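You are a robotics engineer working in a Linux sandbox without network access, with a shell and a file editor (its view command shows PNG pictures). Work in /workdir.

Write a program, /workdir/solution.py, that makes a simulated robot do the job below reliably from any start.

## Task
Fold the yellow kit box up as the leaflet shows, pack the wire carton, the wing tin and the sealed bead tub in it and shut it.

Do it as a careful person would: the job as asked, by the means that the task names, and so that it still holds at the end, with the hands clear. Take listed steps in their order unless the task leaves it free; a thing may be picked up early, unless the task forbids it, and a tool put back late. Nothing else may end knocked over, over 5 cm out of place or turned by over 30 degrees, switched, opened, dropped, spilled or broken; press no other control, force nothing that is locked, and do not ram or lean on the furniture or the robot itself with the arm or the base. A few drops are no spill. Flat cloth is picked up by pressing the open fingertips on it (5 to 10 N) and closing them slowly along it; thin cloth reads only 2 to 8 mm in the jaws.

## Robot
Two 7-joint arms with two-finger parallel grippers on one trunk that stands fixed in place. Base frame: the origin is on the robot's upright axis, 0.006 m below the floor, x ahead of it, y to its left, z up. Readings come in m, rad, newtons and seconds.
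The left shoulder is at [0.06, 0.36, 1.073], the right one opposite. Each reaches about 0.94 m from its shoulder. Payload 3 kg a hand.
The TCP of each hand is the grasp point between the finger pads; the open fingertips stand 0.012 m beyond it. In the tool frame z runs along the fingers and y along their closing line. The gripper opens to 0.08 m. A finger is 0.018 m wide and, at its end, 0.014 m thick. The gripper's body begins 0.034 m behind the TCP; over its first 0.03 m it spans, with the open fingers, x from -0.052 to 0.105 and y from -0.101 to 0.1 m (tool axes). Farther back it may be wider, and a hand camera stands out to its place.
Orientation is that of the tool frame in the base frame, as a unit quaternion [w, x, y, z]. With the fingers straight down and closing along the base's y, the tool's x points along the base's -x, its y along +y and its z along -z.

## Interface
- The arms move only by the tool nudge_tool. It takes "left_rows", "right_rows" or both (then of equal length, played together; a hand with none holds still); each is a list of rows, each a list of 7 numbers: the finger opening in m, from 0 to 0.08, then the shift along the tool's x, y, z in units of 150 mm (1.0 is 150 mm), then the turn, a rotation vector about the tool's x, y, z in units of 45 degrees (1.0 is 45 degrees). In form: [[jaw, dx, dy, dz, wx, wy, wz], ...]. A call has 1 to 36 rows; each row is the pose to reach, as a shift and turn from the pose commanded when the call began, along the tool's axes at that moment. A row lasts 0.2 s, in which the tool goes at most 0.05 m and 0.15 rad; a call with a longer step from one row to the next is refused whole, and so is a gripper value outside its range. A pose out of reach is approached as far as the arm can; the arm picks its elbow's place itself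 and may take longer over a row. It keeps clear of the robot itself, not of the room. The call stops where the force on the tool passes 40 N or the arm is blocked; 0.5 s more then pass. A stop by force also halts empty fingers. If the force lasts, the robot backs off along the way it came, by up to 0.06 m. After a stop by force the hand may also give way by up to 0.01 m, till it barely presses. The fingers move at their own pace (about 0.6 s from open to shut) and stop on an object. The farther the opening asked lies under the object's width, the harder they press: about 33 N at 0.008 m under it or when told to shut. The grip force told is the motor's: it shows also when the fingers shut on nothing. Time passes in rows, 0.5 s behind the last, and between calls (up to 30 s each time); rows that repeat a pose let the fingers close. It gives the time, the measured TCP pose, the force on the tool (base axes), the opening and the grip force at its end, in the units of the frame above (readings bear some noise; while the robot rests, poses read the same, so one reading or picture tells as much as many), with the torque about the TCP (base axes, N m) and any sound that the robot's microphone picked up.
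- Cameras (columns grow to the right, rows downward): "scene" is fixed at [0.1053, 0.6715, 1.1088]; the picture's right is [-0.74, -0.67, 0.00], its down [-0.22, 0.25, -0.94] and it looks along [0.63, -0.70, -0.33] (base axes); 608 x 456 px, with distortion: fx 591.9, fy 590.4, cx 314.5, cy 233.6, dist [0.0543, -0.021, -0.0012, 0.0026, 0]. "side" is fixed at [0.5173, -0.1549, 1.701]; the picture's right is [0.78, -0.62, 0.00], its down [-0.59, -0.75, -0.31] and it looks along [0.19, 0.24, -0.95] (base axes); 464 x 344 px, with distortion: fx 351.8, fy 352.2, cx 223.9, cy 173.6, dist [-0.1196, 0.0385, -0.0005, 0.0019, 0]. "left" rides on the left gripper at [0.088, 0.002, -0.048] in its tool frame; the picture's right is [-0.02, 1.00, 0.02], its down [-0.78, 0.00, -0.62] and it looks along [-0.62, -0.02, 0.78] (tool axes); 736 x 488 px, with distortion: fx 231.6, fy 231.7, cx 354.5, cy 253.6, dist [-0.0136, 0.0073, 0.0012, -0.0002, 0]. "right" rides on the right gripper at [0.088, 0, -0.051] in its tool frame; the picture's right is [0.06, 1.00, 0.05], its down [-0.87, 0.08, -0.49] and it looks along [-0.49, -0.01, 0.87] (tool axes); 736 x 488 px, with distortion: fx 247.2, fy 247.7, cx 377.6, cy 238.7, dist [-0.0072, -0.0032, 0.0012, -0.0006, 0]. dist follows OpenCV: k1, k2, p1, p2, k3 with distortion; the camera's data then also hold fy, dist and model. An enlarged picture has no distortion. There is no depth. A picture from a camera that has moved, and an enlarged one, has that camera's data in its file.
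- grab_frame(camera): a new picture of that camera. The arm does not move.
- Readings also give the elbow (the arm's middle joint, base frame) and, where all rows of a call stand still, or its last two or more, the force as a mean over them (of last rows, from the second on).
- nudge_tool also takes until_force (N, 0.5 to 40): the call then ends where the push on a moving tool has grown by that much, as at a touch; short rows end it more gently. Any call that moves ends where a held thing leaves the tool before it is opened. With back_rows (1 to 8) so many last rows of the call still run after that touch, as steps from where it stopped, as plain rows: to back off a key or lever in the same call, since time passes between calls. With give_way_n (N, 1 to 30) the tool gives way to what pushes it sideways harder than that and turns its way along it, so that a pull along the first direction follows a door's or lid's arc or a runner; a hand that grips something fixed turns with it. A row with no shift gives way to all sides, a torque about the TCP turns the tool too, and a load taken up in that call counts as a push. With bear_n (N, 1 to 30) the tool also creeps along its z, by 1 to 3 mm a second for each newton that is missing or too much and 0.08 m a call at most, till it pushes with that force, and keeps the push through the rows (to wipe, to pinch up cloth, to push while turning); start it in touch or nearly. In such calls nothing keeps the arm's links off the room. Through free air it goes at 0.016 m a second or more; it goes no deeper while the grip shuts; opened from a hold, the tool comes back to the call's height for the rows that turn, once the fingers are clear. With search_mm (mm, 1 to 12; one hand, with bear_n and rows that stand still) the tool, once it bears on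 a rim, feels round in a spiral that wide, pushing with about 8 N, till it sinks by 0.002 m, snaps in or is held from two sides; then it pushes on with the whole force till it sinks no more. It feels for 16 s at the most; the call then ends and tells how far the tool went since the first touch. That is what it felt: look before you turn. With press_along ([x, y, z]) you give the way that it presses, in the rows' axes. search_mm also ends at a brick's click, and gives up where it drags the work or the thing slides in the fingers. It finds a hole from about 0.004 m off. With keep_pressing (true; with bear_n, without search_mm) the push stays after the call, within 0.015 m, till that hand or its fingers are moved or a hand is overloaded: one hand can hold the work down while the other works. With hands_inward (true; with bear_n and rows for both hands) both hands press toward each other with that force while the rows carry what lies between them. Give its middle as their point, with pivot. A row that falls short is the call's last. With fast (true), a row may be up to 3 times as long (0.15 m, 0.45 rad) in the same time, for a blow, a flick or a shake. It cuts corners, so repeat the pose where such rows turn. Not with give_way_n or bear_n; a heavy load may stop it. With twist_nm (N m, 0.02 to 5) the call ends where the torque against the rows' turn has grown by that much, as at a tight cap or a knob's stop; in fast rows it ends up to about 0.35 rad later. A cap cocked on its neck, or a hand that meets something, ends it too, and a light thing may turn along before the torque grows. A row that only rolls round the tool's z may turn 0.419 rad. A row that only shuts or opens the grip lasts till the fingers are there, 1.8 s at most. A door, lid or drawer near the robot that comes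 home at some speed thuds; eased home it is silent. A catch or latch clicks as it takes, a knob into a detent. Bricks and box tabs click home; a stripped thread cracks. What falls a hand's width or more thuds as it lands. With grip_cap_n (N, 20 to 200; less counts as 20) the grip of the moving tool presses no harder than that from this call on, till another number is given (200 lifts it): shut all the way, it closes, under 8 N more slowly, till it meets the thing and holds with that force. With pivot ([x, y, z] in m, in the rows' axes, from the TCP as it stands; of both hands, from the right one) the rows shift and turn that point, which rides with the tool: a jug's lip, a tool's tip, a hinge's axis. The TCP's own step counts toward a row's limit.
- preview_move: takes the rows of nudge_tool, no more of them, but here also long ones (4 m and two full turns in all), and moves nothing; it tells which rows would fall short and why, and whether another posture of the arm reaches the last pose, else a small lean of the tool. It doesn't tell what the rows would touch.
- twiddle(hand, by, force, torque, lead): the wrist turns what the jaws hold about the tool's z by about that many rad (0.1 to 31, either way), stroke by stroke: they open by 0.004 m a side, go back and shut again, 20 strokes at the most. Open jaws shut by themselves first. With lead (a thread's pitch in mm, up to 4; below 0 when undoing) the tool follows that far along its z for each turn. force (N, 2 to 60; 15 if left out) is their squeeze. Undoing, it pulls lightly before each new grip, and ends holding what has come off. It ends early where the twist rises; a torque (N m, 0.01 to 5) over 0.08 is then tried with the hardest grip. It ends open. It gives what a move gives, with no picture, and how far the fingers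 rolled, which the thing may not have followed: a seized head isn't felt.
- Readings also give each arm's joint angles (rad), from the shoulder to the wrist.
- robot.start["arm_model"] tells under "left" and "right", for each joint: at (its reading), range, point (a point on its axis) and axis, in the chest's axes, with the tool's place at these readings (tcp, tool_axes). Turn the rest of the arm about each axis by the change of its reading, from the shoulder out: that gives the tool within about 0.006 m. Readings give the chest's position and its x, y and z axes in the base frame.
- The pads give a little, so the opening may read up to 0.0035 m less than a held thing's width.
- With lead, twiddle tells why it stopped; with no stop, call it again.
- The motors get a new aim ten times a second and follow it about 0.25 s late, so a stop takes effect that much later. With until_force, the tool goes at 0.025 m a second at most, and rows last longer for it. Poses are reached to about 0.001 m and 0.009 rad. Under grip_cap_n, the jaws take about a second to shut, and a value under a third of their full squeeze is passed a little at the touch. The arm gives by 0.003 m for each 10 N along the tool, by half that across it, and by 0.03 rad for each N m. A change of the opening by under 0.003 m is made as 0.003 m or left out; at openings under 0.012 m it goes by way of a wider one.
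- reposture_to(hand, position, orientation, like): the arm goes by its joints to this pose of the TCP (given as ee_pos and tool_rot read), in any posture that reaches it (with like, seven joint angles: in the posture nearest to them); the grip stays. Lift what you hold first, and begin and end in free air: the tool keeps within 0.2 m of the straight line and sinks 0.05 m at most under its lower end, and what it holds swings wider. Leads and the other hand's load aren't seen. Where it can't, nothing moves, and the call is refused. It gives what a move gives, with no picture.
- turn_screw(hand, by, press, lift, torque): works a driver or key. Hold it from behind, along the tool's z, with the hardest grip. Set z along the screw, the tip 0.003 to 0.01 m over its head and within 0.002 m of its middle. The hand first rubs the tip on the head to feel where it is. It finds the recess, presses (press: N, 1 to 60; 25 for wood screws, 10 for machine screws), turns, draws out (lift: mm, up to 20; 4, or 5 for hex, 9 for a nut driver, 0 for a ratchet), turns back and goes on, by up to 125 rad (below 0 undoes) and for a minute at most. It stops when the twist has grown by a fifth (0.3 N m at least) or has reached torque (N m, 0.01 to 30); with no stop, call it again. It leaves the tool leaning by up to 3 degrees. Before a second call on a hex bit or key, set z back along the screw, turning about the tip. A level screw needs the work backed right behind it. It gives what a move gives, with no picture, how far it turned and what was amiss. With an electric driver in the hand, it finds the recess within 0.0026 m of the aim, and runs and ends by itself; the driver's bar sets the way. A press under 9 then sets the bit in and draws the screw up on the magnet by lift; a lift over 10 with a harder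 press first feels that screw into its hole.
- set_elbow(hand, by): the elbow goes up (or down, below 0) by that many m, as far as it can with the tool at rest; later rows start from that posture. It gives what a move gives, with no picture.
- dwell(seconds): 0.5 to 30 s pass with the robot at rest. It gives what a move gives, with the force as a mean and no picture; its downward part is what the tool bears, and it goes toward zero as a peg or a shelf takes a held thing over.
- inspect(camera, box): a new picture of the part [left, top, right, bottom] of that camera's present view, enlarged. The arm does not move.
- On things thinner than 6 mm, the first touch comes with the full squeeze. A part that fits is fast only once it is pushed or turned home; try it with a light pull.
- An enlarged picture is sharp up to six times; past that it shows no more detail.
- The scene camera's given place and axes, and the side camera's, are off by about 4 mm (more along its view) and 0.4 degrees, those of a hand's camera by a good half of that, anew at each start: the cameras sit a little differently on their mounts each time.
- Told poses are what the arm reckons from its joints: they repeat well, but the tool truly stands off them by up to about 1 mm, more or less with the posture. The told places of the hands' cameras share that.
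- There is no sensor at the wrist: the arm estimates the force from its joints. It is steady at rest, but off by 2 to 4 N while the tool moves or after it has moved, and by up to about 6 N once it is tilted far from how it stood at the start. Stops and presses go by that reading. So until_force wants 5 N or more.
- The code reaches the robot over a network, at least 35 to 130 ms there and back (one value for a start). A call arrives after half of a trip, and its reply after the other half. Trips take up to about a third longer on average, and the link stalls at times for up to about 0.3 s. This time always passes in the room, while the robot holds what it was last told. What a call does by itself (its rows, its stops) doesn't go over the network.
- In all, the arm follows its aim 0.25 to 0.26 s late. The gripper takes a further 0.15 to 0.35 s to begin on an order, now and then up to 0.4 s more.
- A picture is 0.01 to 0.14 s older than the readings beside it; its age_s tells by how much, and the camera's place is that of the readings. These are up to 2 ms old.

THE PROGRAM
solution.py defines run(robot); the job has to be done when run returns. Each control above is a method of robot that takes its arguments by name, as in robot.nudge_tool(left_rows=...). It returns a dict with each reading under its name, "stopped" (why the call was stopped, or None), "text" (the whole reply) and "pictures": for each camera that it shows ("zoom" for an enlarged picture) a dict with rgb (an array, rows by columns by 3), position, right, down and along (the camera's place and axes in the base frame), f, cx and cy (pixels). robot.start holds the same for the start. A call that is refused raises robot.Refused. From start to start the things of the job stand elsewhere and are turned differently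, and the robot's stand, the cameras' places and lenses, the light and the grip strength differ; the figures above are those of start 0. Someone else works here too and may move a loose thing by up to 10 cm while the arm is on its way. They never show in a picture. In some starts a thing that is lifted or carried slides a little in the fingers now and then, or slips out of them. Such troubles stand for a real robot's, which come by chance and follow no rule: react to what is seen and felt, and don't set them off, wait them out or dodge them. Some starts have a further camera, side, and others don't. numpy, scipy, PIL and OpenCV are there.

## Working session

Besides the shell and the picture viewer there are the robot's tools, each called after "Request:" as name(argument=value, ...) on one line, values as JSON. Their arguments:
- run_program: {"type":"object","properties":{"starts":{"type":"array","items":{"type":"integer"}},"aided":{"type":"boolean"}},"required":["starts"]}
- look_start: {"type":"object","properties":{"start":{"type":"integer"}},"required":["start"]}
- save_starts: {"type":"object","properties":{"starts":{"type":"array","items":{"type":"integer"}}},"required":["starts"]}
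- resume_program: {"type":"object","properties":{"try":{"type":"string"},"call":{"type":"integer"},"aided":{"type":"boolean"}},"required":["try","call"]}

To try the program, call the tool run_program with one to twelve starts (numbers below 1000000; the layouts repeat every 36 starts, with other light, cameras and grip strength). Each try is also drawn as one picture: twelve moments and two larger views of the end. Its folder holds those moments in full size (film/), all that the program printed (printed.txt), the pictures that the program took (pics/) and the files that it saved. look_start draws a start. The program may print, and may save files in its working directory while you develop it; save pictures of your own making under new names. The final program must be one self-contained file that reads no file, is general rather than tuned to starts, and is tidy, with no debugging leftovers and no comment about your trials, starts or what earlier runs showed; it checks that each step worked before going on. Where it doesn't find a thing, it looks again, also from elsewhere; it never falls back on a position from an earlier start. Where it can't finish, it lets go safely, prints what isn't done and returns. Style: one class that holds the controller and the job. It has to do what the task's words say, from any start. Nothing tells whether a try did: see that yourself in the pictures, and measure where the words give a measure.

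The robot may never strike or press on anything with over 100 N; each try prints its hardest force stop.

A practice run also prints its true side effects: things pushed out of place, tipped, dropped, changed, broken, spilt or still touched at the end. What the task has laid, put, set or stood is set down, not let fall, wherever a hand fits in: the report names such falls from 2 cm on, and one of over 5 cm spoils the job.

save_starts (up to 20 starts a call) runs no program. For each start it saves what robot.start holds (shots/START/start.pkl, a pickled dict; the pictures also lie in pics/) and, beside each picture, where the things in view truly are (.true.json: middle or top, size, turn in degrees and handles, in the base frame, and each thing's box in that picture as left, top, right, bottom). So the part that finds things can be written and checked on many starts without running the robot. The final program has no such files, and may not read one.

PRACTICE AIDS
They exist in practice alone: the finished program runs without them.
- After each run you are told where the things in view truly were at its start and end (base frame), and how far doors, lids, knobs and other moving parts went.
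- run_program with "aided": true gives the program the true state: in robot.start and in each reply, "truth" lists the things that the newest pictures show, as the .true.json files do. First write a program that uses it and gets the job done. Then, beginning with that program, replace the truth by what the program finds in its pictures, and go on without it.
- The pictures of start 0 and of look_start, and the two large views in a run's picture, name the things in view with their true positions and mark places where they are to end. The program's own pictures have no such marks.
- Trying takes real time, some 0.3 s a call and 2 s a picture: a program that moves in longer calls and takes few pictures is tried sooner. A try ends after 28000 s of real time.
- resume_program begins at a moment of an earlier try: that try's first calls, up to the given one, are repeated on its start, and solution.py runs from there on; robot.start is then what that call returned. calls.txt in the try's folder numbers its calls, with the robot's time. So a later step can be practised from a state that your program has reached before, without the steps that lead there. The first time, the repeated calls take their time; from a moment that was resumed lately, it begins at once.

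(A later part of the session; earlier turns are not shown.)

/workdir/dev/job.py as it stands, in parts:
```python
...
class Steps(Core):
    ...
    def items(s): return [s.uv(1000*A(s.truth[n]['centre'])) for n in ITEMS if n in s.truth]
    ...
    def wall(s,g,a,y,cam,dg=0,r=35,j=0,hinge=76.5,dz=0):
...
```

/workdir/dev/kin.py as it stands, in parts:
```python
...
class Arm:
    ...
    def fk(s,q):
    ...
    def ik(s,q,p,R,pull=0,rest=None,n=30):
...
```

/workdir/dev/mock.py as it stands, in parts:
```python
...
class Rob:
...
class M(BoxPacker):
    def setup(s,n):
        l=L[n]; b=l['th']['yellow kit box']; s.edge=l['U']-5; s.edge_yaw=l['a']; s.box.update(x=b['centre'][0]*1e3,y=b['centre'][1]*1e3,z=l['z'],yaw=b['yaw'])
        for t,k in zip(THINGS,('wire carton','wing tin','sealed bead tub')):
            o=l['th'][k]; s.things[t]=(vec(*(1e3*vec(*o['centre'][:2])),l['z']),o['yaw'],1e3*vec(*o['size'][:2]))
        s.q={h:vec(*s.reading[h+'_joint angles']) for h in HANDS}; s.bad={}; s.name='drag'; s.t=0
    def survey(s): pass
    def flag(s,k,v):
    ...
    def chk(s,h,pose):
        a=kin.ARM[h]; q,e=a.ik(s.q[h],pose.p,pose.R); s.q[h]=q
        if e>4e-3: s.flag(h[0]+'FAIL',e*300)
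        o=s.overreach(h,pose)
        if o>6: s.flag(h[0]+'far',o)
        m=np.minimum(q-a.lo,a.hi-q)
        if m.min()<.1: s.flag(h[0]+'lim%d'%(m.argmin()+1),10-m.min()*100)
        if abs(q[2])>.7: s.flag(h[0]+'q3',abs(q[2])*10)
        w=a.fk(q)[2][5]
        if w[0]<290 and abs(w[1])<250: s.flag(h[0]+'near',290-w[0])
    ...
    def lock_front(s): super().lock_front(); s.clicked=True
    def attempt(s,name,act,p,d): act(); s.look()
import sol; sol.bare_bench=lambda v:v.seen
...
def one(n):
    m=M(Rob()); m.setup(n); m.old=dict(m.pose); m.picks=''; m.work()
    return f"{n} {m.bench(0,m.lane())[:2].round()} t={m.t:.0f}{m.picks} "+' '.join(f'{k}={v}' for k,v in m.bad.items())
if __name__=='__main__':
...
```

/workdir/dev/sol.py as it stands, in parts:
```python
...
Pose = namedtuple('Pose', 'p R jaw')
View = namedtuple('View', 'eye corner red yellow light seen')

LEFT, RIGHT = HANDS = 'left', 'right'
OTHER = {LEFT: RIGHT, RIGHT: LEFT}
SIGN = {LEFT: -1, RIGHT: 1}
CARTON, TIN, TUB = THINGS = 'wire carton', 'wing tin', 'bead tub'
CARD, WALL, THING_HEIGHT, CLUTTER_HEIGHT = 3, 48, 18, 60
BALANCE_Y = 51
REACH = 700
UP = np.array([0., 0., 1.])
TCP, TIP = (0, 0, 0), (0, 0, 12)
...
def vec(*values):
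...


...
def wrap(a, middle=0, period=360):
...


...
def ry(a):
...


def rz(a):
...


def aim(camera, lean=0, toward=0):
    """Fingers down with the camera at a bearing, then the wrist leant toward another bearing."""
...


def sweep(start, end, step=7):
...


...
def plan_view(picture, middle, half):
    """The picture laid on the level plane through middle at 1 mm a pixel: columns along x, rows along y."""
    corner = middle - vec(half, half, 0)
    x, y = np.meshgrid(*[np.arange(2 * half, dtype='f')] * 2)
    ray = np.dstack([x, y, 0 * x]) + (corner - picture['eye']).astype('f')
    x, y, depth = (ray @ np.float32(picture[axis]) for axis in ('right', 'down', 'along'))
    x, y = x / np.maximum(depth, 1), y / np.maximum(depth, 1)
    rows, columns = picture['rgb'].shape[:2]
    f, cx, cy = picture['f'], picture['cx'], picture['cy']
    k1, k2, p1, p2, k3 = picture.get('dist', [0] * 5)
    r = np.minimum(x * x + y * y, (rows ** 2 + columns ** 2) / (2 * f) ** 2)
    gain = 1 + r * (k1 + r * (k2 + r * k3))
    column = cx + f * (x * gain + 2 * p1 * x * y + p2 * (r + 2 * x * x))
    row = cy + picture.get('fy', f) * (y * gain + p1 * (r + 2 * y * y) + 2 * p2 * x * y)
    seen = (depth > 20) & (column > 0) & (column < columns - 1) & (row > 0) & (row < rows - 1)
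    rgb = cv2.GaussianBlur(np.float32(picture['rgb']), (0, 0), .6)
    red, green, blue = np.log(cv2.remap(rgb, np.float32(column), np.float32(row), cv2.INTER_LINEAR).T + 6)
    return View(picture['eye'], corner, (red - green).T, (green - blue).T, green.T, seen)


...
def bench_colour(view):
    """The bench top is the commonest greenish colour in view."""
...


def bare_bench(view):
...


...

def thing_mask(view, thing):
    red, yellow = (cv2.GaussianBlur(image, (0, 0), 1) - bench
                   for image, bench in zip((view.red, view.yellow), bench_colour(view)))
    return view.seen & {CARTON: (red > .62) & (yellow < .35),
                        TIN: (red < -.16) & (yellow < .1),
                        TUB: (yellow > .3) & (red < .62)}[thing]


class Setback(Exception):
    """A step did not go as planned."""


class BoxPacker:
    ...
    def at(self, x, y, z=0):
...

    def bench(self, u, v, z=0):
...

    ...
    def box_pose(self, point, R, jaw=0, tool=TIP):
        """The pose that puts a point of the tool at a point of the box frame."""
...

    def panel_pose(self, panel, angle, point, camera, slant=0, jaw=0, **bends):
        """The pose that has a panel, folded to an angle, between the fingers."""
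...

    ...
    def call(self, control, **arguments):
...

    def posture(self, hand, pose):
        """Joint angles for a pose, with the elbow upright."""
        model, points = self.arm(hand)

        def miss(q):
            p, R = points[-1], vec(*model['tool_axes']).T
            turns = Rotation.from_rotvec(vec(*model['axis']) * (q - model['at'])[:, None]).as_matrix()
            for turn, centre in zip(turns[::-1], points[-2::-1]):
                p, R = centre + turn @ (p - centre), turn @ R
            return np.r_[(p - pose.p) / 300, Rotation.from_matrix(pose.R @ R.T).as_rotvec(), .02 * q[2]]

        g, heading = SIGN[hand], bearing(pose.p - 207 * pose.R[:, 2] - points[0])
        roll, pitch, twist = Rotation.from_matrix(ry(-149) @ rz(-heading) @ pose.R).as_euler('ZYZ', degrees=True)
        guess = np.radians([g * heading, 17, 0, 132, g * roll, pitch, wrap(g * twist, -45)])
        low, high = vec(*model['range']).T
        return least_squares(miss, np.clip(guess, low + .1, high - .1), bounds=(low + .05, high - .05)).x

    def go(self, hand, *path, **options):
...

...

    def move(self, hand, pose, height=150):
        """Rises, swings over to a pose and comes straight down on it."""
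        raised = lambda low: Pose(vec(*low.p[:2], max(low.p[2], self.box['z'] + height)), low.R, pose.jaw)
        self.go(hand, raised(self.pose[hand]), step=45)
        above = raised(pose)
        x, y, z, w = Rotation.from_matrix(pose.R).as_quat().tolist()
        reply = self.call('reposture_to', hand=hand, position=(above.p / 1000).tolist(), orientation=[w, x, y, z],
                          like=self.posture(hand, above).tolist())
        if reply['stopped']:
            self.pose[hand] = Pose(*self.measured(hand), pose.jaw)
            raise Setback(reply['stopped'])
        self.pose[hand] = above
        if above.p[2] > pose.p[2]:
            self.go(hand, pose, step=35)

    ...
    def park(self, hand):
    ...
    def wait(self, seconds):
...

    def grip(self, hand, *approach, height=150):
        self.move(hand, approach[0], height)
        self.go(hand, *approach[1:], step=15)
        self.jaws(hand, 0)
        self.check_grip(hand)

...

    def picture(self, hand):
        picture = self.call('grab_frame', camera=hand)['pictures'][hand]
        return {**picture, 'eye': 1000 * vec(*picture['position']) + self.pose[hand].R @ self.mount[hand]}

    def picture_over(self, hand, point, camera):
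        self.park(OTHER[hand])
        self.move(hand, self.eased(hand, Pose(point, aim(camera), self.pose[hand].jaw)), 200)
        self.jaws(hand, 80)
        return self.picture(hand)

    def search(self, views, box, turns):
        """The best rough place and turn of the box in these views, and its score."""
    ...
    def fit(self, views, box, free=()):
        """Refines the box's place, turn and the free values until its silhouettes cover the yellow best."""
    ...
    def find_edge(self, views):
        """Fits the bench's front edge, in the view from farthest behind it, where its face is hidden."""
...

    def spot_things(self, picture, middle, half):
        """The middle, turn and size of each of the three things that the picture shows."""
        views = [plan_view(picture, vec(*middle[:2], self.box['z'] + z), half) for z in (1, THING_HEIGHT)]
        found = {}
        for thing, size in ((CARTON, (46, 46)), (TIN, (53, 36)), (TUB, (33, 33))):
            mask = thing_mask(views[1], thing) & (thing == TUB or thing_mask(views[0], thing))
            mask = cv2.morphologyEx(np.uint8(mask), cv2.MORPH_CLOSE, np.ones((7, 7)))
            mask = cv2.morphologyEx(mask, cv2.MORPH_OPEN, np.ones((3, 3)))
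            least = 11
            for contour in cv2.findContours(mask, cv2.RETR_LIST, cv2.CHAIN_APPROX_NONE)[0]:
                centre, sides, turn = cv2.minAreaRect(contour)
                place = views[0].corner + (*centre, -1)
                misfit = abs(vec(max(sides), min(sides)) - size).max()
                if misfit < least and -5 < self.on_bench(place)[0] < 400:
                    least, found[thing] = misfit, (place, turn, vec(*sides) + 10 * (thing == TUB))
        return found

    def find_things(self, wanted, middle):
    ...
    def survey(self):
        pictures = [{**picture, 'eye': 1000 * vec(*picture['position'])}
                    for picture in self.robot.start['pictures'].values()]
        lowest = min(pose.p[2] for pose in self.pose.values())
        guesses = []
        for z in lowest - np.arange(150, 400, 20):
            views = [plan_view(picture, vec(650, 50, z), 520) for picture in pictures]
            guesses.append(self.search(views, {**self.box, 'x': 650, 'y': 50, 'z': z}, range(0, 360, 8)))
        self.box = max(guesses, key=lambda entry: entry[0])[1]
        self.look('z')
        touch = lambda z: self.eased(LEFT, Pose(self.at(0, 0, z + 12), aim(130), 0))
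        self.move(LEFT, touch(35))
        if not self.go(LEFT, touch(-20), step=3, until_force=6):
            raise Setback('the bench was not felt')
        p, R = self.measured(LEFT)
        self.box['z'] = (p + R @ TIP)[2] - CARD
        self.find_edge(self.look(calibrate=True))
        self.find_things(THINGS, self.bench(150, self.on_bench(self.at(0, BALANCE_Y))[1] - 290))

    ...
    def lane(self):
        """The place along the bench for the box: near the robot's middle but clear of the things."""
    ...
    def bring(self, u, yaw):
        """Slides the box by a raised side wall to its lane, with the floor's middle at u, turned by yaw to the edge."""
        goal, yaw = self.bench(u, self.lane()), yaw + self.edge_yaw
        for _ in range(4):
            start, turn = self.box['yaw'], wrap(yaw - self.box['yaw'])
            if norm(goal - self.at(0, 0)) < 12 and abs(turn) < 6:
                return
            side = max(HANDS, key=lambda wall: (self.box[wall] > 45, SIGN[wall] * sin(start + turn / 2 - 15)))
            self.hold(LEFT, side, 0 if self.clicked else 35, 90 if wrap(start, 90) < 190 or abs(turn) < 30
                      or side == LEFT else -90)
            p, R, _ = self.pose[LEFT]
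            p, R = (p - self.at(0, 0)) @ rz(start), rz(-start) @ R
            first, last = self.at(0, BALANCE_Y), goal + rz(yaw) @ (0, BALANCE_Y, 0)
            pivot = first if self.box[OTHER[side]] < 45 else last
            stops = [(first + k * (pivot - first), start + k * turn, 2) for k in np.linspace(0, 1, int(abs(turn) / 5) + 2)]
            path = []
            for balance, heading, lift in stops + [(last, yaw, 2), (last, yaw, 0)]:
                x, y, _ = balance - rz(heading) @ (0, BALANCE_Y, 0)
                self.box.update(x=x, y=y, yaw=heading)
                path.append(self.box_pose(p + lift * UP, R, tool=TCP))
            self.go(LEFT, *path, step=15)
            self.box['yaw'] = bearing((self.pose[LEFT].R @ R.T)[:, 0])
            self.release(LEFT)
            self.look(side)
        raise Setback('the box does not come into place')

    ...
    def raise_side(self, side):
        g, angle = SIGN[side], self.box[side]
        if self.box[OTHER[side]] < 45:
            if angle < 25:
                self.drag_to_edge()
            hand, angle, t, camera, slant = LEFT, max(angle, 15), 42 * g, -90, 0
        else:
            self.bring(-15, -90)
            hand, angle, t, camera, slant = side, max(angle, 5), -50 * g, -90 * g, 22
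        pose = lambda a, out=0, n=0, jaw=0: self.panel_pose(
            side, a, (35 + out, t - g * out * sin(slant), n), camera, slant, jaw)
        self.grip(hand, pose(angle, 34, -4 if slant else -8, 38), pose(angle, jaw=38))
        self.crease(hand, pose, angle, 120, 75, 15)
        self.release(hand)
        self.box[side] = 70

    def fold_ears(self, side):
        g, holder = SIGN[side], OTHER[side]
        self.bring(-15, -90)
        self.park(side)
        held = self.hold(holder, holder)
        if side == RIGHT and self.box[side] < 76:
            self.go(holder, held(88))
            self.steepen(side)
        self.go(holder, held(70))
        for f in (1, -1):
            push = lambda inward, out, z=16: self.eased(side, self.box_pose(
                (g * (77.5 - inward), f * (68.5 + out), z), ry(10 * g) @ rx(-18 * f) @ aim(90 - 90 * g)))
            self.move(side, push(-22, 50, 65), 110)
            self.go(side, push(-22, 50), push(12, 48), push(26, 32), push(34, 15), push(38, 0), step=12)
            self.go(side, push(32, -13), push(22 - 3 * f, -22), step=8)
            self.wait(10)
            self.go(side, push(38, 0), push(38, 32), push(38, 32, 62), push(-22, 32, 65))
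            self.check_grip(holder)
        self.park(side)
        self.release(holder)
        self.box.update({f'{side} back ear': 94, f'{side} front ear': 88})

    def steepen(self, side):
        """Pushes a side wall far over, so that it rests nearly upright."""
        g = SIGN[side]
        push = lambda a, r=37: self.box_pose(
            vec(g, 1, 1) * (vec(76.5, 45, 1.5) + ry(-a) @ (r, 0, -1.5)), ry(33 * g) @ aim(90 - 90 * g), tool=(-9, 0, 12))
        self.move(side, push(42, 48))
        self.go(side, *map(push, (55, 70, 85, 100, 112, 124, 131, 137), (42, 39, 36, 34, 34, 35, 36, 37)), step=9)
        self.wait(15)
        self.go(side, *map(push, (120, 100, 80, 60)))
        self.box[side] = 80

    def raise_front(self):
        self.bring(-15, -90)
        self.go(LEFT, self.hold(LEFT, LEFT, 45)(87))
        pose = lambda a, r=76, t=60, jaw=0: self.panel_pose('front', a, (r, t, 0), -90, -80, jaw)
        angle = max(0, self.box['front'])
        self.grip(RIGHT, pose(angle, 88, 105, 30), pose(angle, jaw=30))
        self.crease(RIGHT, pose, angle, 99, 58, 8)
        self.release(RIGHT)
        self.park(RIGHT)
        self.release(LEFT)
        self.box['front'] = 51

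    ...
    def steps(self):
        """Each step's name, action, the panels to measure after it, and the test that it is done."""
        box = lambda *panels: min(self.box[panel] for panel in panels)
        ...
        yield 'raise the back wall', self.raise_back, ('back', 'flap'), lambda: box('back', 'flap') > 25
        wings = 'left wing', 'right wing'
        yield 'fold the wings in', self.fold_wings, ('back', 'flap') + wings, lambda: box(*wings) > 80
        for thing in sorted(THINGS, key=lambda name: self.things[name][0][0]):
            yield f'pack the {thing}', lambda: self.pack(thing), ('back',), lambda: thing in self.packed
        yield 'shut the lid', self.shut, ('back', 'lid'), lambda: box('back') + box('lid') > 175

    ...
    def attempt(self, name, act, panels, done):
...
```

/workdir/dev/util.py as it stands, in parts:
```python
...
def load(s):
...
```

```bash
cd /workdir && python3 - <<'EOF'
import re
s=open('dev/sol.py').read()
s=s.replace("def posture(self, hand, pose):","def posture(self, hand, pose, elbow=0):").replace(".02 * q[2]]",".02 * (q[2] - elbow)]")
open('dev/sol.py','w').write(s)
EOF
cat > dev/t2.py <<'EOF'
from mock import *
np.set_printoptions(precision=2,suppress=True)
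for n in (16,0,1,8):
  m=M(Rob()); m.setup(n); m.box['x'],m.box['y'],_=m.bench(-15,m.lane()); m.box['yaw']=m.edge_yaw-90
  for slant in (22,10):
    out=[]
    for sw in (-1.2,-.8,-.4,0,.4,.8,1.2):
        pose=lambda a:m.panel_pose(RIGHT,a,(35,-50,0),-90,slant)
        A=kin.ARM[RIGHT]; p=pose(5); q=m.posture(RIGHT,p._replace(p=p.p+145*UP),sw); Q=[]
        for z in (100,50): q,e=A.ik(q,p.p+z*UP,p.R)
        for a in sweep(5,120,3): q,e=A.ik(q,*pose(a)[:2]); Q.append((*q,e,A.fk(q)[2][3][1]))
        Q=np.array(Q); out.append(f"{sw}: j5 {Q[0,4]:.1f} min6 {Q[:,5].min():.2f} {'F' if Q[:,7].max()>4e-3 else ''} y{Q[:,8].max():.0f}")
    print(n,slant,' | '.join(out))
EOF
cd dev && python3 t2.py
```

```text
16 22 -1.2: j5 2.9 min6 0.59  y-57 | -0.8: j5 2.5 min6 -0.10  y-59 | -0.4: j5 2.3 min6 -0.58 F y-68 | 0: j5 2.2 min6 -0.58 F y-68 | 0.4: j5 2.0 min6 -0.58 F y-68 | 0.8: j5 1.9 min6 -0.58 F y-68 | 1.2: j5 1.8 min6 -0.58 F y-68
16 10 -1.2: j5 2.5 min6 0.97  y-52 | -0.8: j5 2.2 min6 0.39  y-56 | -0.4: j5 2.0 min6 0.15  y-69 | 0: j5 1.9 min6 0.01  y-79 | 0.4: j5 1.8 min6 -0.58 F y-90 | 0.8: j5 1.6 min6 -0.58 F y-90 | 1.2: j5 1.4 min6 -0.58 F y-90
0 22 -1.2: j5 2.9 min6 -0.12  y-43 | -0.8: j5 2.9 min6 -0.12  y-43 | -0.4: j5 2.7 min6 -0.58 F y-76 | 0: j5 2.6 min6 -0.58 F y-76 | 0.4: j5 2.4 min6 -0.58 F y-76 | 0.8: j5 2.3 min6 -0.58 F y-76 | 1.2: j5 2.1 min6 -0.58 F y-76
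0 10 -1.2: j5 2.9 min6 0.84  y-34 | -0.8: j5 2.6 min6 0.49  y-40 | -0.4: j5 2.4 min6 0.23  y-52 | 0: j5 2.3 min6 0.03  y-63 | 0.4: j5 2.1 min6 -0.58 F y-96 | 0.8: j5 2.0 min6 -0.58 F y-96 | 1.2: j5 1.8 min6 -0.58 F y-96
1 22 -1.2: j5 2.9 min6 0.44  y-34 | -0.8: j5 2.8 min6 0.40  y-34 | -0.4: j5 2.6 min6 0.10  y-36 | 0: j5 2.5 min6 -0.58 F y-70 | 0.4: j5 2.3 min6 -0.58 F y-83 | 0.8: j5 2.2 min6 -0.58 F y-76 | 1.2: j5 1.9 min6 -0.58 F y-84
1 10 -1.2: j5 2.9 min6 1.08  y-35 | -0.8: j5 2.6 min6 0.77  y-34 | -0.4: j5 2.4 min6 0.48  y-39 | 0: j5 2.2 min6 0.29  y-46 | 0.4: j5 2.0 min6 0.15  y-51 | 0.8: j5 1.8 min6 0.02  y-54 | 1.2: j5 1.5 min6 -0.58 F y-96
8 22 -1.2: j5 2.9 min6 0.80  y-41 | -0.8: j5 2.5 min6 0.21  y-42 | -0.4: j5 2.3 min6 -0.09  y-46 | 0: j5 2.1 min6 -0.58 F y-80 | 0.4: j5 2.0 min6 -0.58 F y-80 | 0.8: j5 1.9 min6 -0.58 F y-80 | 1.2: j5 1.7 min6 -0.58 F y-80
8 10 -1.2: j5 2.7 min6 1.24  y-35 | -0.8: j5 2.2 min6 0.60  y-39 | -0.4: j5 2.0 min6 0.31  y-54 | 0: j5 1.9 min6 0.16  y-69 | 0.4: j5 1.7 min6 0.06  y-77 | 0.8: j5 1.6 min6 -0.02  y-80 | 1.2: j5 1.3 min6 -0.58 F y-103
```

```bash
cd /workdir && cat > dev/rec.py <<'EOF'
import sys,pickle,glob; sys.path.insert(0,'/workdir/dev')
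import sol
from sol import *
np.set_printoptions(precision=1,suppress=True,linewidth=200)
class Rep(BoxPacker):
    def __init__(s,f,which='before'):
        s.d=d=pickle.load(open(f,'rb')); vars(s).update(d[which]); s.pose={h:Pose(*p) for h,p in zip(HANDS,d[which]['pose'])}
        s.pics=[{**p,'rgb':cv2.imdecode(p['png'],1)} for p in d['shots']]; s.i=0; s.true=d['true']; s.items=d['items']
    def picture_over(s,hand,point,camera,*a):
        s.i+=1; s.pose[hand]=Pose(point,aim(camera),80); return s.pics[s.i-1]
    def truth(s): return {**s.box,**{k:v for k,v in s.true.items() if k not in('z','tilt')}}
def rgb(view):
    g=view.light; return np.uint8(np.clip(np.dstack([np.exp(g-view.yellow),np.exp(g),np.exp(g+view.red)])-6,0,255)*view.seen[...,None]).copy()
def outline(im,mask,c):
    cv2.drawContours(im,cv2.findContours(np.uint8(mask),cv2.RETR_LIST,cv2.CHAIN_APPROX_NONE)[0],-1,c,1); return im
def files(run,kind): return sorted(glob.glob(f'/workdir/runs/{run}/{kind}_*.pkl'))
def show(ims,cols=4,scale=1):
    h,w=max(i.shape[0] for i in ims),max(i.shape[1] for i in ims); ims=[np.pad(i,((0,h-i.shape[0]),(0,w-i.shape[1]),(0,0))) for i in ims]; cols=min(cols,len(ims)); ims+=[0*ims[0]]*(-len(ims)%cols)
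    cv2.imwrite('/workdir/pics/m.png',cv2.resize(np.vstack([np.hstack(ims[i:i+cols]) for i in range(0,len(ims),cols)]),None,fx=scale,fy=scale,interpolation=cv2.INTER_AREA))
EOF
cat > /tmp/a.py <<'EOF'
from rec import *
for f in ('053_start0/look_020','053_start16/look_022'):
    r=Rep(f'/workdir/runs/{f}.pkl'); T=r.truth(); print([round(T[k],1) for k in('x','y','z','yaw')])
    for p in r.pics:
        v=plan_view(p,r.at(0,40),400)
        for fr in ('z',()): b=r.fit([v],T,fr); print('  ',p['eye'],fr,[round(b[k]-T[k],1) for k in('x','y','z','yaw')])
ims=[]
for f in files('053*','spot'):
    r=Rep(f); v=plan_view(r.pics[0],vec(*r.d['args'][0][:2],r.box['z']+18),300); im=rgb(v)
    for t,c in zip(THINGS,((0,0,255),(255,0,0),(0,255,0))): outline(im,thing_mask(v,t),c)
    ims.append(im)
show(ims,3,.8)
EOF
cd dev && PYTHONPATH=. python3 /tmp/a.py
```

```text
Traceback (most recent call last):
  File "/tmp/a.py", line 1, in <module>
    from rec import *
  File "/workdir/dev/rec.py", line 2, in <module>
    import sol
  File "/workdir/dev/sol.py", line 10, in <module>
    import cv2
ModuleNotFoundError: No module named 'cv2'
```

View /workdir/pics/m.png

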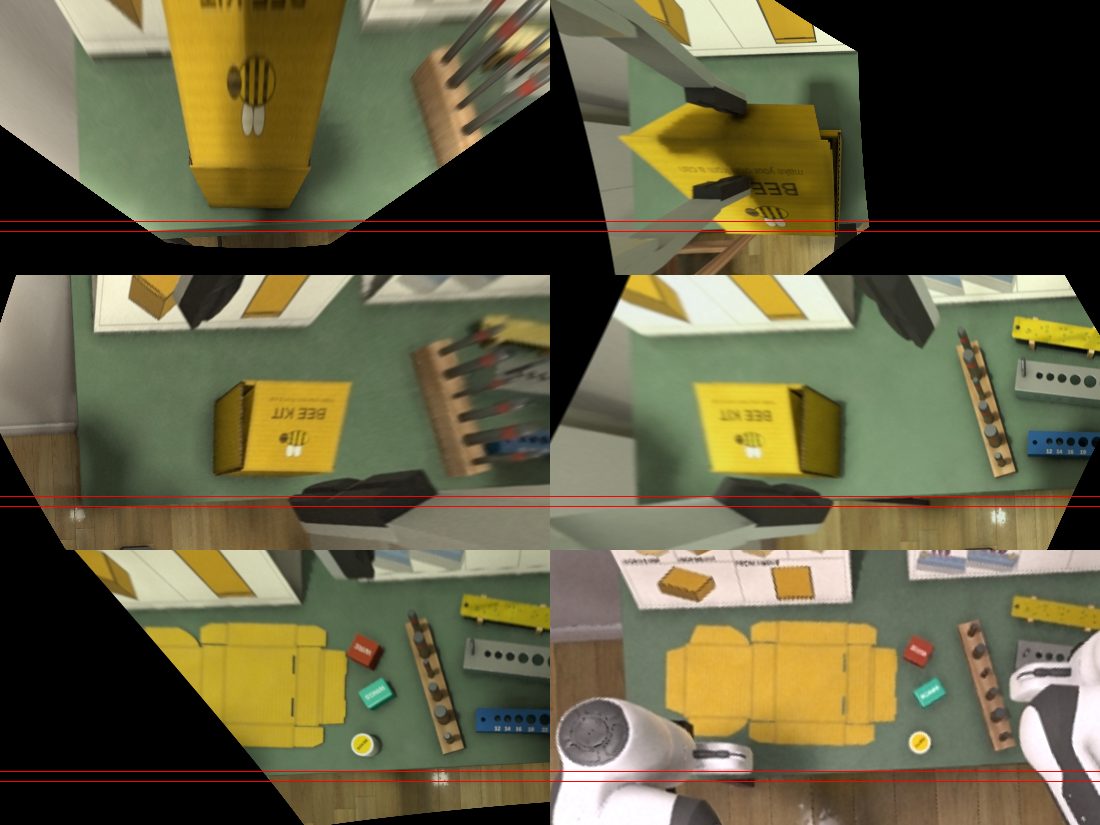

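```bash
cd /workdir/dev && cp /tmp/a.py a.py && python3 a.py
```

```text
[711.0, 131.0, np.float64(746.3), 30.0]
   [ 767.2  209.9 1005.3] z [-3.0, 5.5, np.float64(-3.0), -0.2]
   [ 767.2  209.9 1005.3] () [-2.0, 5.5, np.float64(0.0), 0.0]
   [ 614.4  121.9 1005. ] z [5.5, -6.0, np.float64(-13.0), 0.0]
   [ 614.4  121.9 1005. ] () [1.0, -4.0, np.float64(0.0), 0.0]
[682.0, 75.0, np.float64(745.4), -1.0]
   [ 766.8  113.  1004.5] z [0.0, -1.0, np.float64(0.0), -0.4]
   [ 766.8  113.  1004.5] () [0.0, -1.0, np.float64(0.0), -0.4]
   [ 598.6  118.  1003.9] z [0.0, 1.0, np.float64(0.0), -0.2]
   [ 598.6  118.  1003.9] () [0.0, 1.0, np.float64(0.0), -0.2]
```

View /workdir/pics/m.png

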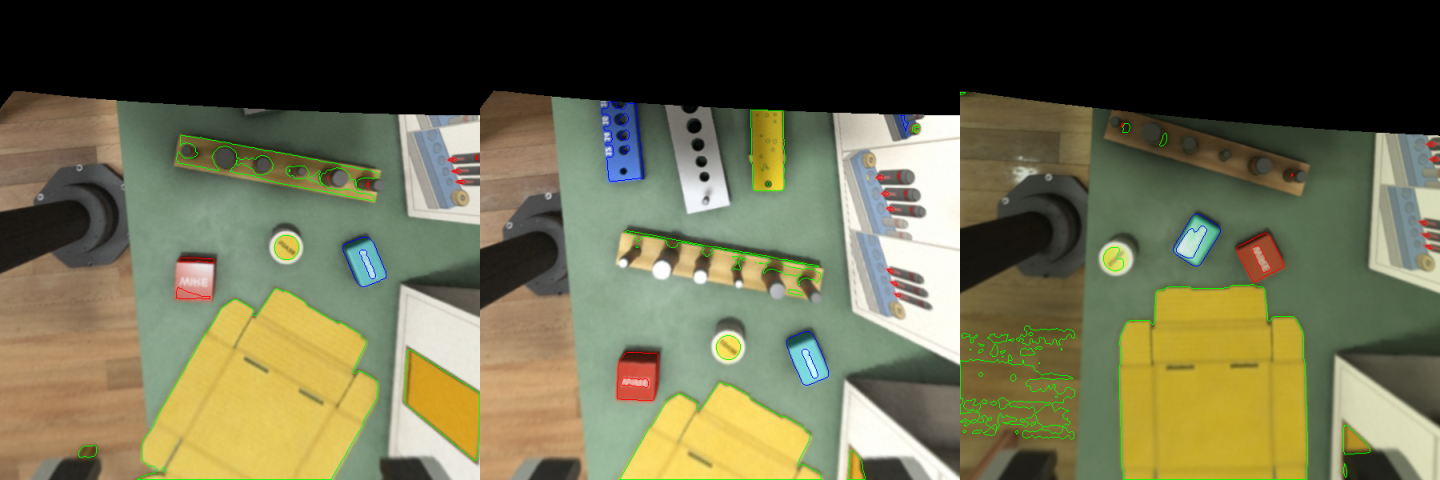

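```bash
cd /workdir/dev && cat > a.py <<'EOF'
from rec import *
from util import load
ims=[]
for n in range(20):
    d,th=load(n); p=d['pictures']['right']; p={**p,'eye':1e3*vec(*p['position'])}
    for k in('wire carton','wing tin','sealed bead tub'):
        c=1e3*vec(*th[k]['centre']); ims.append(rgb(plan_view(p,c+9*UP,55)))
show(ims,12,1)
EOF
python3 a.py
```

```text
(no output)
```

View /workdir/pics/m.png

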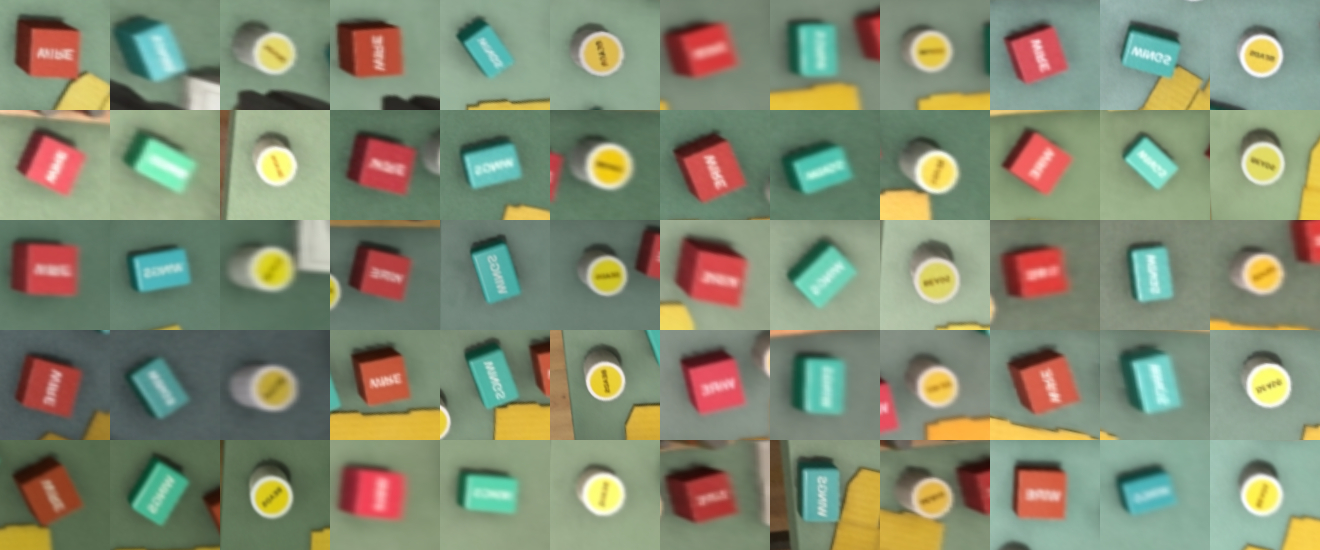

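```bash
cd /workdir && cat > dev/ed.py <<'EOF'
import re
P='/workdir/dev/sol.py'
def sub(*pairs):
    s=open(P).read()
    for a,b in zip(pairs[::2],pairs[1::2]):
        assert s.count(a)==1,(s.count(a),a); s=s.replace(a,b)
    open(P,'w').write(s)
def put(name,text):
    """replace a whole def"""
    s=open(P).read(); m=re.search(r'^( *)def %s\('%name,s,re.M); ind=len(m[1])
    e=re.compile(r'\n\n+(?= {0,%d}\S)|\Z'%ind).search(s,m.end())
    open(P,'w').write(s[:m.start()]+text.strip('\n')+s[e.start():] if text else s[:m.start()]+s[e.end():])
EOF
cd dev && python3 - <<'EOF'
from ed import *
sub("def move(self, hand, pose, height=150):","def move(self, hand, pose, height=150, elbow=0):",
"like=self.posture(hand, above).tolist()","like=self.posture(hand, above, elbow).tolist()",
'"""Joint angles for a pose, with the elbow upright."""','"""Joint angles for a pose, with the elbow swung outward by so many rad."""',
"def grip(self, hand, *approach, height=150):\n        self.move(hand, approach[0], height)","def grip(self, hand, *approach, **way):\n        self.move(hand, approach[0], **way)")
put('look','''
    def look(self, *free):
        """Finds the box, and the angles of the named panels, from two opposite views."""
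        middle = self.at(0, 40)
        point = middle + (280 if self.box['back'] > 20 else 210) * UP
        camera = np.clip(wrap(self.box['yaw'], 25, 180), -15, 65)
        views = [plan_view(self.picture_over(LEFT, point, camera + turn), middle, 400) for turn in (0, 180)]
        self.box = self.fit(views, self.search(views, self.box, range(-36, 37, 4))[1], free)
        return views

    def calibrate(self, hand, views):
        """Learns how a hand's camera sits on its mount from where its views show the known box."""
        fits = [self.fit([view], self.box) for view in views]
        self.mount[hand] += np.mean([(self.at(0, 0) - [box[axis] for axis in 'xyz']) @ view.axes
                                     for box, view in zip(fits, views)], 0)
''')
put('picture','''
    def picture(self, hand):
        picture, R = self.call('grab_frame', camera=hand)['pictures'][hand], self.pose[hand].R
        return {**picture, 'eye': 1000 * vec(*picture['position']) + R @ self.mount[hand], 'axes': R}
''')
sub("'eye corner red yellow light seen'","'eye axes corner red yellow light seen'","View(picture['eye'], corner,","View(picture['eye'], picture.get('axes'), corner,",
"""        self.find_edge(self.look(calibrate=True))
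""","""        views = self.look()
        self.calibrate(LEFT, views)
        self.find_edge(views)
        middle = self.at(0, BALANCE_Y)
        self.calibrate(RIGHT, [plan_view(self.picture_over(RIGHT, middle + (-30, -130, 220), 270), middle, 400)])
""")
put('spot_things','''
    def spot_things(self, picture, middle, half):
        """The middle, turn and size of each of the three things that the picture shows standing on the bench."""
        foot, top = (plan_view(picture, vec(*middle[:2], self.box['z'] + z), half) for z in (1, THING_HEIGHT))
        bare, found = bare_bench(foot), {}
        for thing, size in ((CARTON, (46, 46)), (TIN, (52, 36)), (TUB, (32, 32))):
            mask = thing_mask(top, thing) & (thing == TUB or thing_mask(foot, thing))
            mask = cv2.morphologyEx(np.uint8(mask), cv2.MORPH_OPEN, np.ones((5, 5)))
            least = 7.5
            for contour in cv2.findContours(mask, cv2.RETR_EXTERNAL, cv2.CHAIN_APPROX_NONE)[0]:
                centre, sides, turn = cv2.minAreaRect(contour)
                misfit = abs(vec(max(sides), min(sides)) - size).max()
                around = cv2.circle(0 * mask, np.int32(centre).tolist(), 42, 1, 10).view(bool)
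                if misfit < least and bare[around].mean() > .5 and cv2.contourArea(contour) > .68 * np.prod(sides):
                    least, found[thing] = misfit, (foot.corner + (*centre, -1), turn, vec(*sides) + 10 * (thing == TUB))
        return found
''')
put('thing_mask','''
def thing_mask(view, thing):
    """Where the view shows the carton's red, the tin's teal or the yellow of the tub's label, lettering included."""
    red, yellow = (cv2.GaussianBlur(image, (0, 0), 1) - bench
                   for image, bench in zip((view.red, view.yellow), bench_colour(view)))
    mask = np.uint8(view.seen & {CARTON: (red > .55) & (yellow < .35),
                                 TIN: (red < -.16) & (yellow < .1),
                                 TUB: (yellow > .15) & (red < .55)}[thing])
    outlines = cv2.findContours(mask, cv2.RETR_EXTERNAL, cv2.CHAIN_APPROX_NONE)[0]
    return cv2.drawContours(mask, outlines, -1, 1, cv2.FILLED).view(bool)
''')
put('hold','''
    def hold(self, hand, side, y, camera):
        """Grips a raised side wall. Gives the function that tells the hand's pose for an angle of that wall."""
        g, angle = SIGN[side], max(80, self.box[side])
        pose = lambda a, r=30, jaw=0: self.panel_pose(side, a, (r, g * y, 0), g * camera, jaw=jaw)
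        self.grip(hand, pose(angle, 70, 40), pose(angle, jaw=40), height=200)
        return pose
''')
sub("""            self.hold(LEFT, side, 0 if self.clicked else 35, 90 if wrap(start, 90) < 190 or abs(turn) < 30
                      or side == LEFT else -90)
""","""            camera = 90 if abs(wrap(start + turn / 2 - 25)) + abs(turn) / 2 < 135 else -90
            self.go(LEFT, self.hold(LEFT, side, 0 if self.clicked else 35, camera)(88))
""",
"held = self.hold(holder, holder)","held = self.hold(holder, holder, 0, -90)",
"""        self.bring(-15, -90)
        self.go(LEFT, self.hold(LEFT, LEFT, 45)(87))""","""        self.bring(-15, -90)
        self.go(LEFT, self.hold(LEFT, LEFT, 45, 90)(87))""",
"self.hold(LEFT, LEFT, 45)(87)","self.hold(LEFT, LEFT, 45, 90)(87)",
"hand, angle, t, camera, slant = LEFT, max(angle, 15), 42 * g, -90, 0","hand, angle, t, camera, slant, elbow = LEFT, max(angle, 15), 42 * g, -90, 0, .4",
"hand, angle, t, camera, slant = side, max(angle, 5), -50 * g, -90 * g, 22","hand, angle, t, camera, slant, elbow = side, max(angle, 10), -50 * g, -90 * g, 8, -.4",
"        self.grip(hand, pose(angle, 34, -4 if slant else -8, 38), pose(angle, jaw=38))","        self.park(OTHER[hand])\n        self.grip(hand, pose(angle, 34, -6, 38), pose(angle, jaw=38), elbow=elbow)",
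"""        wings = 'left wing', 'right wing'
        yield 'fold the wings in', self.fold_wings, ('back', 'flap') + wings, lambda: box(*wings) > 80
""","",
"        yield 'shut the lid'","""        wings = 'left wing', 'right wing'
        yield 'fold the wings in', self.fold_wings, ('back', 'flap') + wings, lambda: box(*wings) > 80
        yield 'shut the lid'""")
EOF
python3 - <<'EOF'
s=open('mock.py').read()
s=s.replace("        w=a.fk(q)[2][5]","""        X=pose.p+kin.SKIN@pose.R.T
        if X[:,2].min()<s.box['z']+75:
            for o in s.obs:
                if o['name'].replace('sealed ','') in (*s.packed,s.cur): continue
                g=norm(np.maximum(abs((X-1e3*vec(*o['centre']))@rz(o['yaw']))-500*vec(*o['size']),0),axis=1).min()
                if g<10: s.flag(h[0]+o['name'][-4:],-g)
        w=a.fk(q)[2][5]""").replace("s.name='drag'; s.t=0","s.cur=''; s.t=0; s.obs={str(t['centre']):t for f in glob.glob(f'/workdir/shots/{n}/pics/*.true.json') for t in json.load(open(f))['things'] if 'kit box' not in t['name']}.values()").replace("import sys,pickle","import sys,pickle,glob,json").replace("def attempt(s,name,act,p,d): act()","def attempt(s,name,act,p,d): s.cur=name[9:]; act()").replace("if g<16","if g<12").replace("abs(q[2])>.7","abs(q[2])>1.2")
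open('mock.py','w').write(s)
EOF
python3 mock.py | sed 's/raise_//g; s/fold_//g'
cat > t3.py <<'EOF'
from rec import *
from util import load
from mock import M,Rob
for n in range(20):
    d,th=load(n); m=M(Rob()); m.setup(n); sol.bare_bench=bare_bench; out=[]
    for h in HANDS[::-1]:
        p=d['pictures'][h]; p={**p,'eye':1e3*vec(*p['position'])}; f=m.spot_things(p,np.mean([t[0] for t in m.things.values()],0),300)
        out+=[f"{norm(f[t][0]-m.things[t][0]):.0f}" if t in f else '-' for t in THINGS]
    print(n,*out,end=' | ')
EOF
python3 t3.py
```

```text
0 [558. 102.] t=882 r0 r0 r28 steepen:rrton=-9 wings:rlim5=7 both:rlim5=9 park:rlim5=2
1 [564. 214.] t=880 l0 l0 l0 ears:llim7=7 park:llim4=0 steepen:r tub=0 steepen:r tin=0 ears:r tin=-6 pack:lunch=-9 wings:rlim5=7 wings:rq3=28 wings:rlim2=10 wings:rFAIL=1034 wings:rlim6=10 wings:rfar=34 wings:rlim4=10 wings:rlim1=10 both:rFAIL=957 both:rlim1=10 both:rq3=18 park:rFAIL=926 park:rlim1=10 park:rq3=18 tuck:rfar=21 tuck:rlim4=10 tuck:rFAIL=128 tuck:rlim2=10 park:rlim2=10
2 [539.  21.] t=878 r0 r0 r0 side:lnear=31 park:lq3=15 park:llim6=7 pack:runch=0
3 [541. 114.] t=880 r0 r0 r0 park:lnear=10 steepen:r tin=-1 pack:runch=0 wings:rlim5=6
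4 [560.  31.] t=880 r0 r0 r24 side:lnear=5 steepen:r tub=0 ears:rlim6=1 park:rlim6=10 park:rFAIL=3 pack:runch=-1
5 [531.  80.] t=880 r0 r0 r4 side:lnear=43 steepen:r tin=0 pack:runch=-5 wings:rlim5=8 both:rlim5=9 park:rlim5=2
6 [488. 222.] t=887 l0 l0 l12 side:lnear=66 picture_over:lq3=20 ears:lnear=1 ears:lFAIL=38 ears:llim7=10 park:llim6=2 ears:r tub=-7 back:llim4=10 back:lFAIL=8 back:lq3=15 pack:lunch=-9 wings:rFAIL=996 wings:rlim5=10 wings:rq3=29 wings:rlim2=10 wings:rlim6=10 wings:rfar=28 wings:rlim4=10 wings:rlim1=10 both:rFAIL=937 both:rlim1=10 both:rq3=18 park:rFAIL=906 park:rlim1=10 park:rq3=18 tuck:rfar=13
7 [520. 110.] t=880 r0 r0 r0 side:lnear=32 ears:llim7=10 park:lnear=23 park:llim4=1 steepen:r tub=0 front:rnear=8 pack:runch=0 wings:rlim5=6
8 [572.  21.] t=875 r0 r0 r28 side:lnear=7 park:llim6=10 park:lq3=14 steepen:r tin=0 pack:runch=-2 pack:rfar=11 wings:lfar=6
9 [518.  31.] t=880 r0 r0 r0 side:lnear=30 park:lnear=3 steepen:runch=-7 steepen:r tin=0 pack:runch=0
10 [535.  79.] t=879 r0 r0 r12 side:lnear=44 steepen:r tub=0 pack:runch=-1 wings:rlim5=6 both:rlim5=7 park:rlim5=2
11 [525.  29.] t=879 r0 r0 r0 side:lnear=47 steepen:r tin=0 ears:r tub=-7 pack:runch=0
12 [571.  25.] t=881 r0 r0 r4 park:llim6=9 park:lq3=13 steepen:rrton=-2 pack:runch=0
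13 [551. 110.] t=880 r0 r0 r0 steepen:r tub=0 pack:runch=0 wings:rlim5=7 both:rlim5=2 park:rlim5=1
14 [530. 101.] t=880 r0 r0 r0 side:lnear=21 ears:llim7=1 park:lnear=9 steepen:rrton=0 front:rnear=8 pack:runch=0 wings:rlim5=6 both:rlim5=4 park:rlim5=1
15 [538. 114.] t=880 r0 r0 r28 side:lnear=34 park:lFAIL=54 park:llim5=10 steepen:runch=-9 steepen:rtand=0 steepen:r tub=0 ears:rrton=-9 pack:runch=0 wings:rlim5=6 shut:runch=-5
16 [503.  18.] t=880 r0 r0 r0 side:lnear=76 park:lnear=13 steepen:r tub=0 park:rnear=10 back:llim4=6 back:lnear=23 pack:runch=0
17 [544. 102.] t=880 r0 r0 r16 side:lnear=27 park:lq3=18 steepen:r tub=0 wings:rlim5=7
18 [554.  20.] t=881 r0 r0 r0 side:lnear=18 park:llim6=5 park:lq3=13 steepen:r tin=0 pack:runch=-6
19 [526.  98.] t=879 r0 r0 r0 side:lnear=42 park:lq3=19 park:llim7=10 pack:runch=0 wings:rlim5=7 park:rlim5=0
0 2 - 2 6 - 8 | 1 6 6 3 4 4 1 | 2 6 7 5 3 2 2 | 3 5 4 4 5 - 6 | 4 2 - 3 8 12 4 | 5 3 2 5 8 6 11 | 6 6 4 9 2 - 2 | 7 4 4 2 7 5 5 | 8 6 6 - 5 4 - | 9 2 2 4 6 5 8 | 10 6 3 6 4 3 5 | 11 4 3 1 - 1 3 | 12 4 4 3 3 3 9 | 13 5 6 3 1 0 2 | 14 3 2 6 3 2 4 | 15 5 4 5 5 4 8 | 16 2 4 5 3 - 9 | 17 3 3 1 6 4 8 | 18 4 4 4 8 - 7 | 19 3 5 3 3 5 3 | 
```

```bash
cd /workdir/dev && python3 - <<'EOF'
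from ed import *
put('steepen','''
    def steepen(self, side):
        """Pushes a side wall far over, so that it rests nearly upright."""
        g = SIGN[side]
        push = lambda a, r=37: self.box_pose(
            vec(g, 1, 1) * (vec(76.5, 45, 1.5) + ry(-a) @ (r, 0, -1.5)), ry(14 * g) @ aim(90 - 90 * g), tool=(-9, 0, 12))
        self.move(side, push(50, 46))
        self.go(side, *map(push, (70, 85, 100, 112, 124, 131, 137), (39, 36, 34, 34, 35, 36, 37)), step=9)
        self.wait(15)
        self.go(side, *map(push, (120, 100, 80, 60)))
        self.box[side] = 80
''')
sub("held = self.hold(holder, holder, 0, -90)","held = self.hold(holder, holder, -10, -90)",
"self.move(side, push(-22, 50, 65), 110)","self.move(side, push(-22, 50, 65), 110, ELB * (f < 0))","REACH = 700","REACH = 700\nELB = float(__import__('os').environ.get('E',0))")
s=open('mock.py').read()
s=s.replace("q,e=a.ik(s.q[h],pose.p,pose.R); s.q[h]=q","q,e=a.ik(s.q[h],pose.p,pose.R)\n        if abs(q-s.q[h])[4]>.5: s.flag(h[0]+'spin',10*abs(q-s.q[h])[4])\n        if abs(q[5])<.15: s.flag(h[0]+'sing',-100*abs(q[5]))\n        s.q[h]=q")
s=s.replace("for k,v in m.bad.items())","for k,v in m.bad.items() if re.search(os.environ.get('G',''),k))").replace("import sys,","import re,os,sys,").replace("""f"{n} {m.bench(0,m.lane())[:2].round()} t={m.t:.0f}{m.picks} \"""",'f"[{n}] "').replace("print(r)","print(r.replace('raise_','').replace('fold_',''),end=' ')")
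open('mock.py','w').write(s)
EOF
for e in 0 .6 -.6; do echo; echo E=$e; E=$e G='ears|steep|park' python3 mock.py 0 1 4 6 7 11 12 15 16; done
```

```text
E=0
[0] ears:lsing=0 park:lspin=7 park:lsing=-2 steepen:gap=-9 ears:rsing=0 park:rlim5=2 [1] ears:lsing=0 ears:llim7=7 park:lspin=6 park:lsing=0 park:llim4=0 steepen:gap=-9 ears:r tin=-6 ears:rsing=-1 park:rFAIL=926 park:rlim1=10 park:rq3=18 park:rlim2=10 [4] ears:lsing=0 park:lspin=7 park:lsing=-2 steepen:gap=-9 ears:rsing=-5 ears:rlim6=1 park:rlim6=10 park:rFAIL=3 [6] ears:lsing=-3 ears:lnear=1 ears:lFAIL=38 ears:llim7=10 park:lsing=-12 park:llim6=2 steepen:gap=-9 ears:r tub=-7 ears:rsing=-1 park:rFAIL=906 park:rlim1=10 park:rq3=18 [7] ears:rsing=-6 ears:lsing=-1 ears:llim7=10 park:lsing=-4 park:lspin=8 park:lnear=23 park:llim4=1 steepen:gap=-9 park:rsing=-14 [11] ears:lsing=0 ears:lspin=5 park:lspin=9 park:lsing=-3 steepen:gap=-9 ears:r tub=-7 ears:rsing=0 park:rspin=6 park:rsing=-1 [12] ears:lsing=-1 ears:lspin=6 park:llim6=9 park:lq3=13 steepen:gap=-9 ears:rsing=0 park:rsing=-4 [15] ears:lsing=0 park:lsing=-13 park:lFAIL=54 park:llim5=10 steepen:runch=-10 steepen:gap=-9 ears:rrton=-9 ears:rsing=0 park:rsing=-6 [16] ears:lsing=0 park:lspin=7 park:lsing=-2 park:lnear=13 steepen:gap=-9 ears:rsing=0 park:rspin=7 park:rsing=-4 park:rnear=10 
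E=.6
[0] ears:lsing=0 ears:lspin=6 ears:llim7=7 park:llim7=10 park:lq3=16 steepen:gap=-9 park:rlim5=2 [1] ears:lsing=0 ears:lspin=6 ears:llim7=10 park:lspin=6 park:lsing=-1 steepen:gap=-9 ears:r tin=-6 park:rFAIL=926 park:rlim1=10 park:rq3=18 park:rlim2=10 [4] ears:lsing=-8 park:lsing=-4 park:lspin=11 steepen:gap=-9 ears:rsing=-8 park:rsing=-8 park:rspin=11 [6] ears:lsing=-3 ears:llim4=4 ears:lnear=29 ears:lspin=7 ears:lFAIL=47 ears:llim7=10 park:lsing=-12 park:llim6=3 steepen:gap=-9 ears:r tub=-7 park:rFAIL=906 park:rlim1=10 park:rq3=18 [7] ears:rsing=-10 ears:lsing=-1 ears:llim7=10 park:lsing=-4 park:lspin=8 park:lnear=23 park:llim4=1 steepen:gap=-9 [11] ears:lsing=-1 park:lsing=-1 park:lspin=12 park:lnear=10 steepen:gap=-9 ears:r tub=-7 ears:rsing=-11 park:rsing=-7 park:rspin=9 park:rnear=13 [12] ears:lsing=-14 park:lsing=-3 park:lspin=6 steepen:gap=-9 park:rspin=7 [15] ears:lsing=-1 park:lsing=-4 park:lspin=12 park:llim4=2 steepen:runch=-10 steepen:gap=-9 ears:rrton=-9 [16] ears:lsing=-4 park:lsing=-3 park:lspin=10 park:lnear=28 steepen:gap=-9 ears:rsing=-5 park:rsing=-3 park:rspin=12 park:rnear=25 
E=-.6
[0] ears:lsing=-5 park:lsing=-4 park:lspin=10 steepen:gap=-9 ears:rsing=0 park:rsing=-5 park:rlim5=2 [1] ears:lsing=-2 park:lsing=-2 park:lspin=10 park:llim4=3 steepen:gap=-9 ears:r tin=-6 ears:rsing=-3 park:rFAIL=926 park:rlim1=10 park:rq3=18 park:rlim2=10 [4] ears:lsing=0 ears:lspin=8 park:llim6=10 park:lq3=15 steepen:gap=-9 ears:rsing=-10 park:rsing=-5 [6] ears:lsing=-3 ears:llim7=10 ears:lFAIL=31 park:lsing=-12 park:llim7=3 steepen:gap=-9 ears:r tub=-7 ears:rsing=0 ears:rnear=49 park:rsing=-13 park:rnear=29 park:rFAIL=906 park:rlim1=10 park:rq3=18 [7] ears:rsing=-1 ears:lsing=-3 park:lsing=-2 park:lspin=11 park:llim4=4 park:lnear=23 steepen:gap=-9 park:rsing=-2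 [11] ears:lsing=0 ears:lspin=6 park:lq3=16 park:llim6=2 steepen:gap=-9 ears:r tub=-7 ears:rsing=-2 ears:rlim6=6 park:rspin=8 park:rsing=-2 [12] ears:lsing=-5 park:lsing=-3 park:lspin=10 steepen:gap=-9 ears:rsing=-8 park:rsing=-4 [15] ears:lsing=0 ears:llim5=10 park:lsing=-15 park:llim5=10 park:lFAIL=54 steepen:runch=-10 steepen:gap=-9 ears:rrton=-9 ears:rsing=-5 park:rsing=-3 [16] ears:lsing=0 ears:lspin=6 park:lq3=17 park:llim6=10 steepen:gap=-9 ears:rsing=0 ears:rspin=7 park:rq3=16 park:rlim6=9 
```

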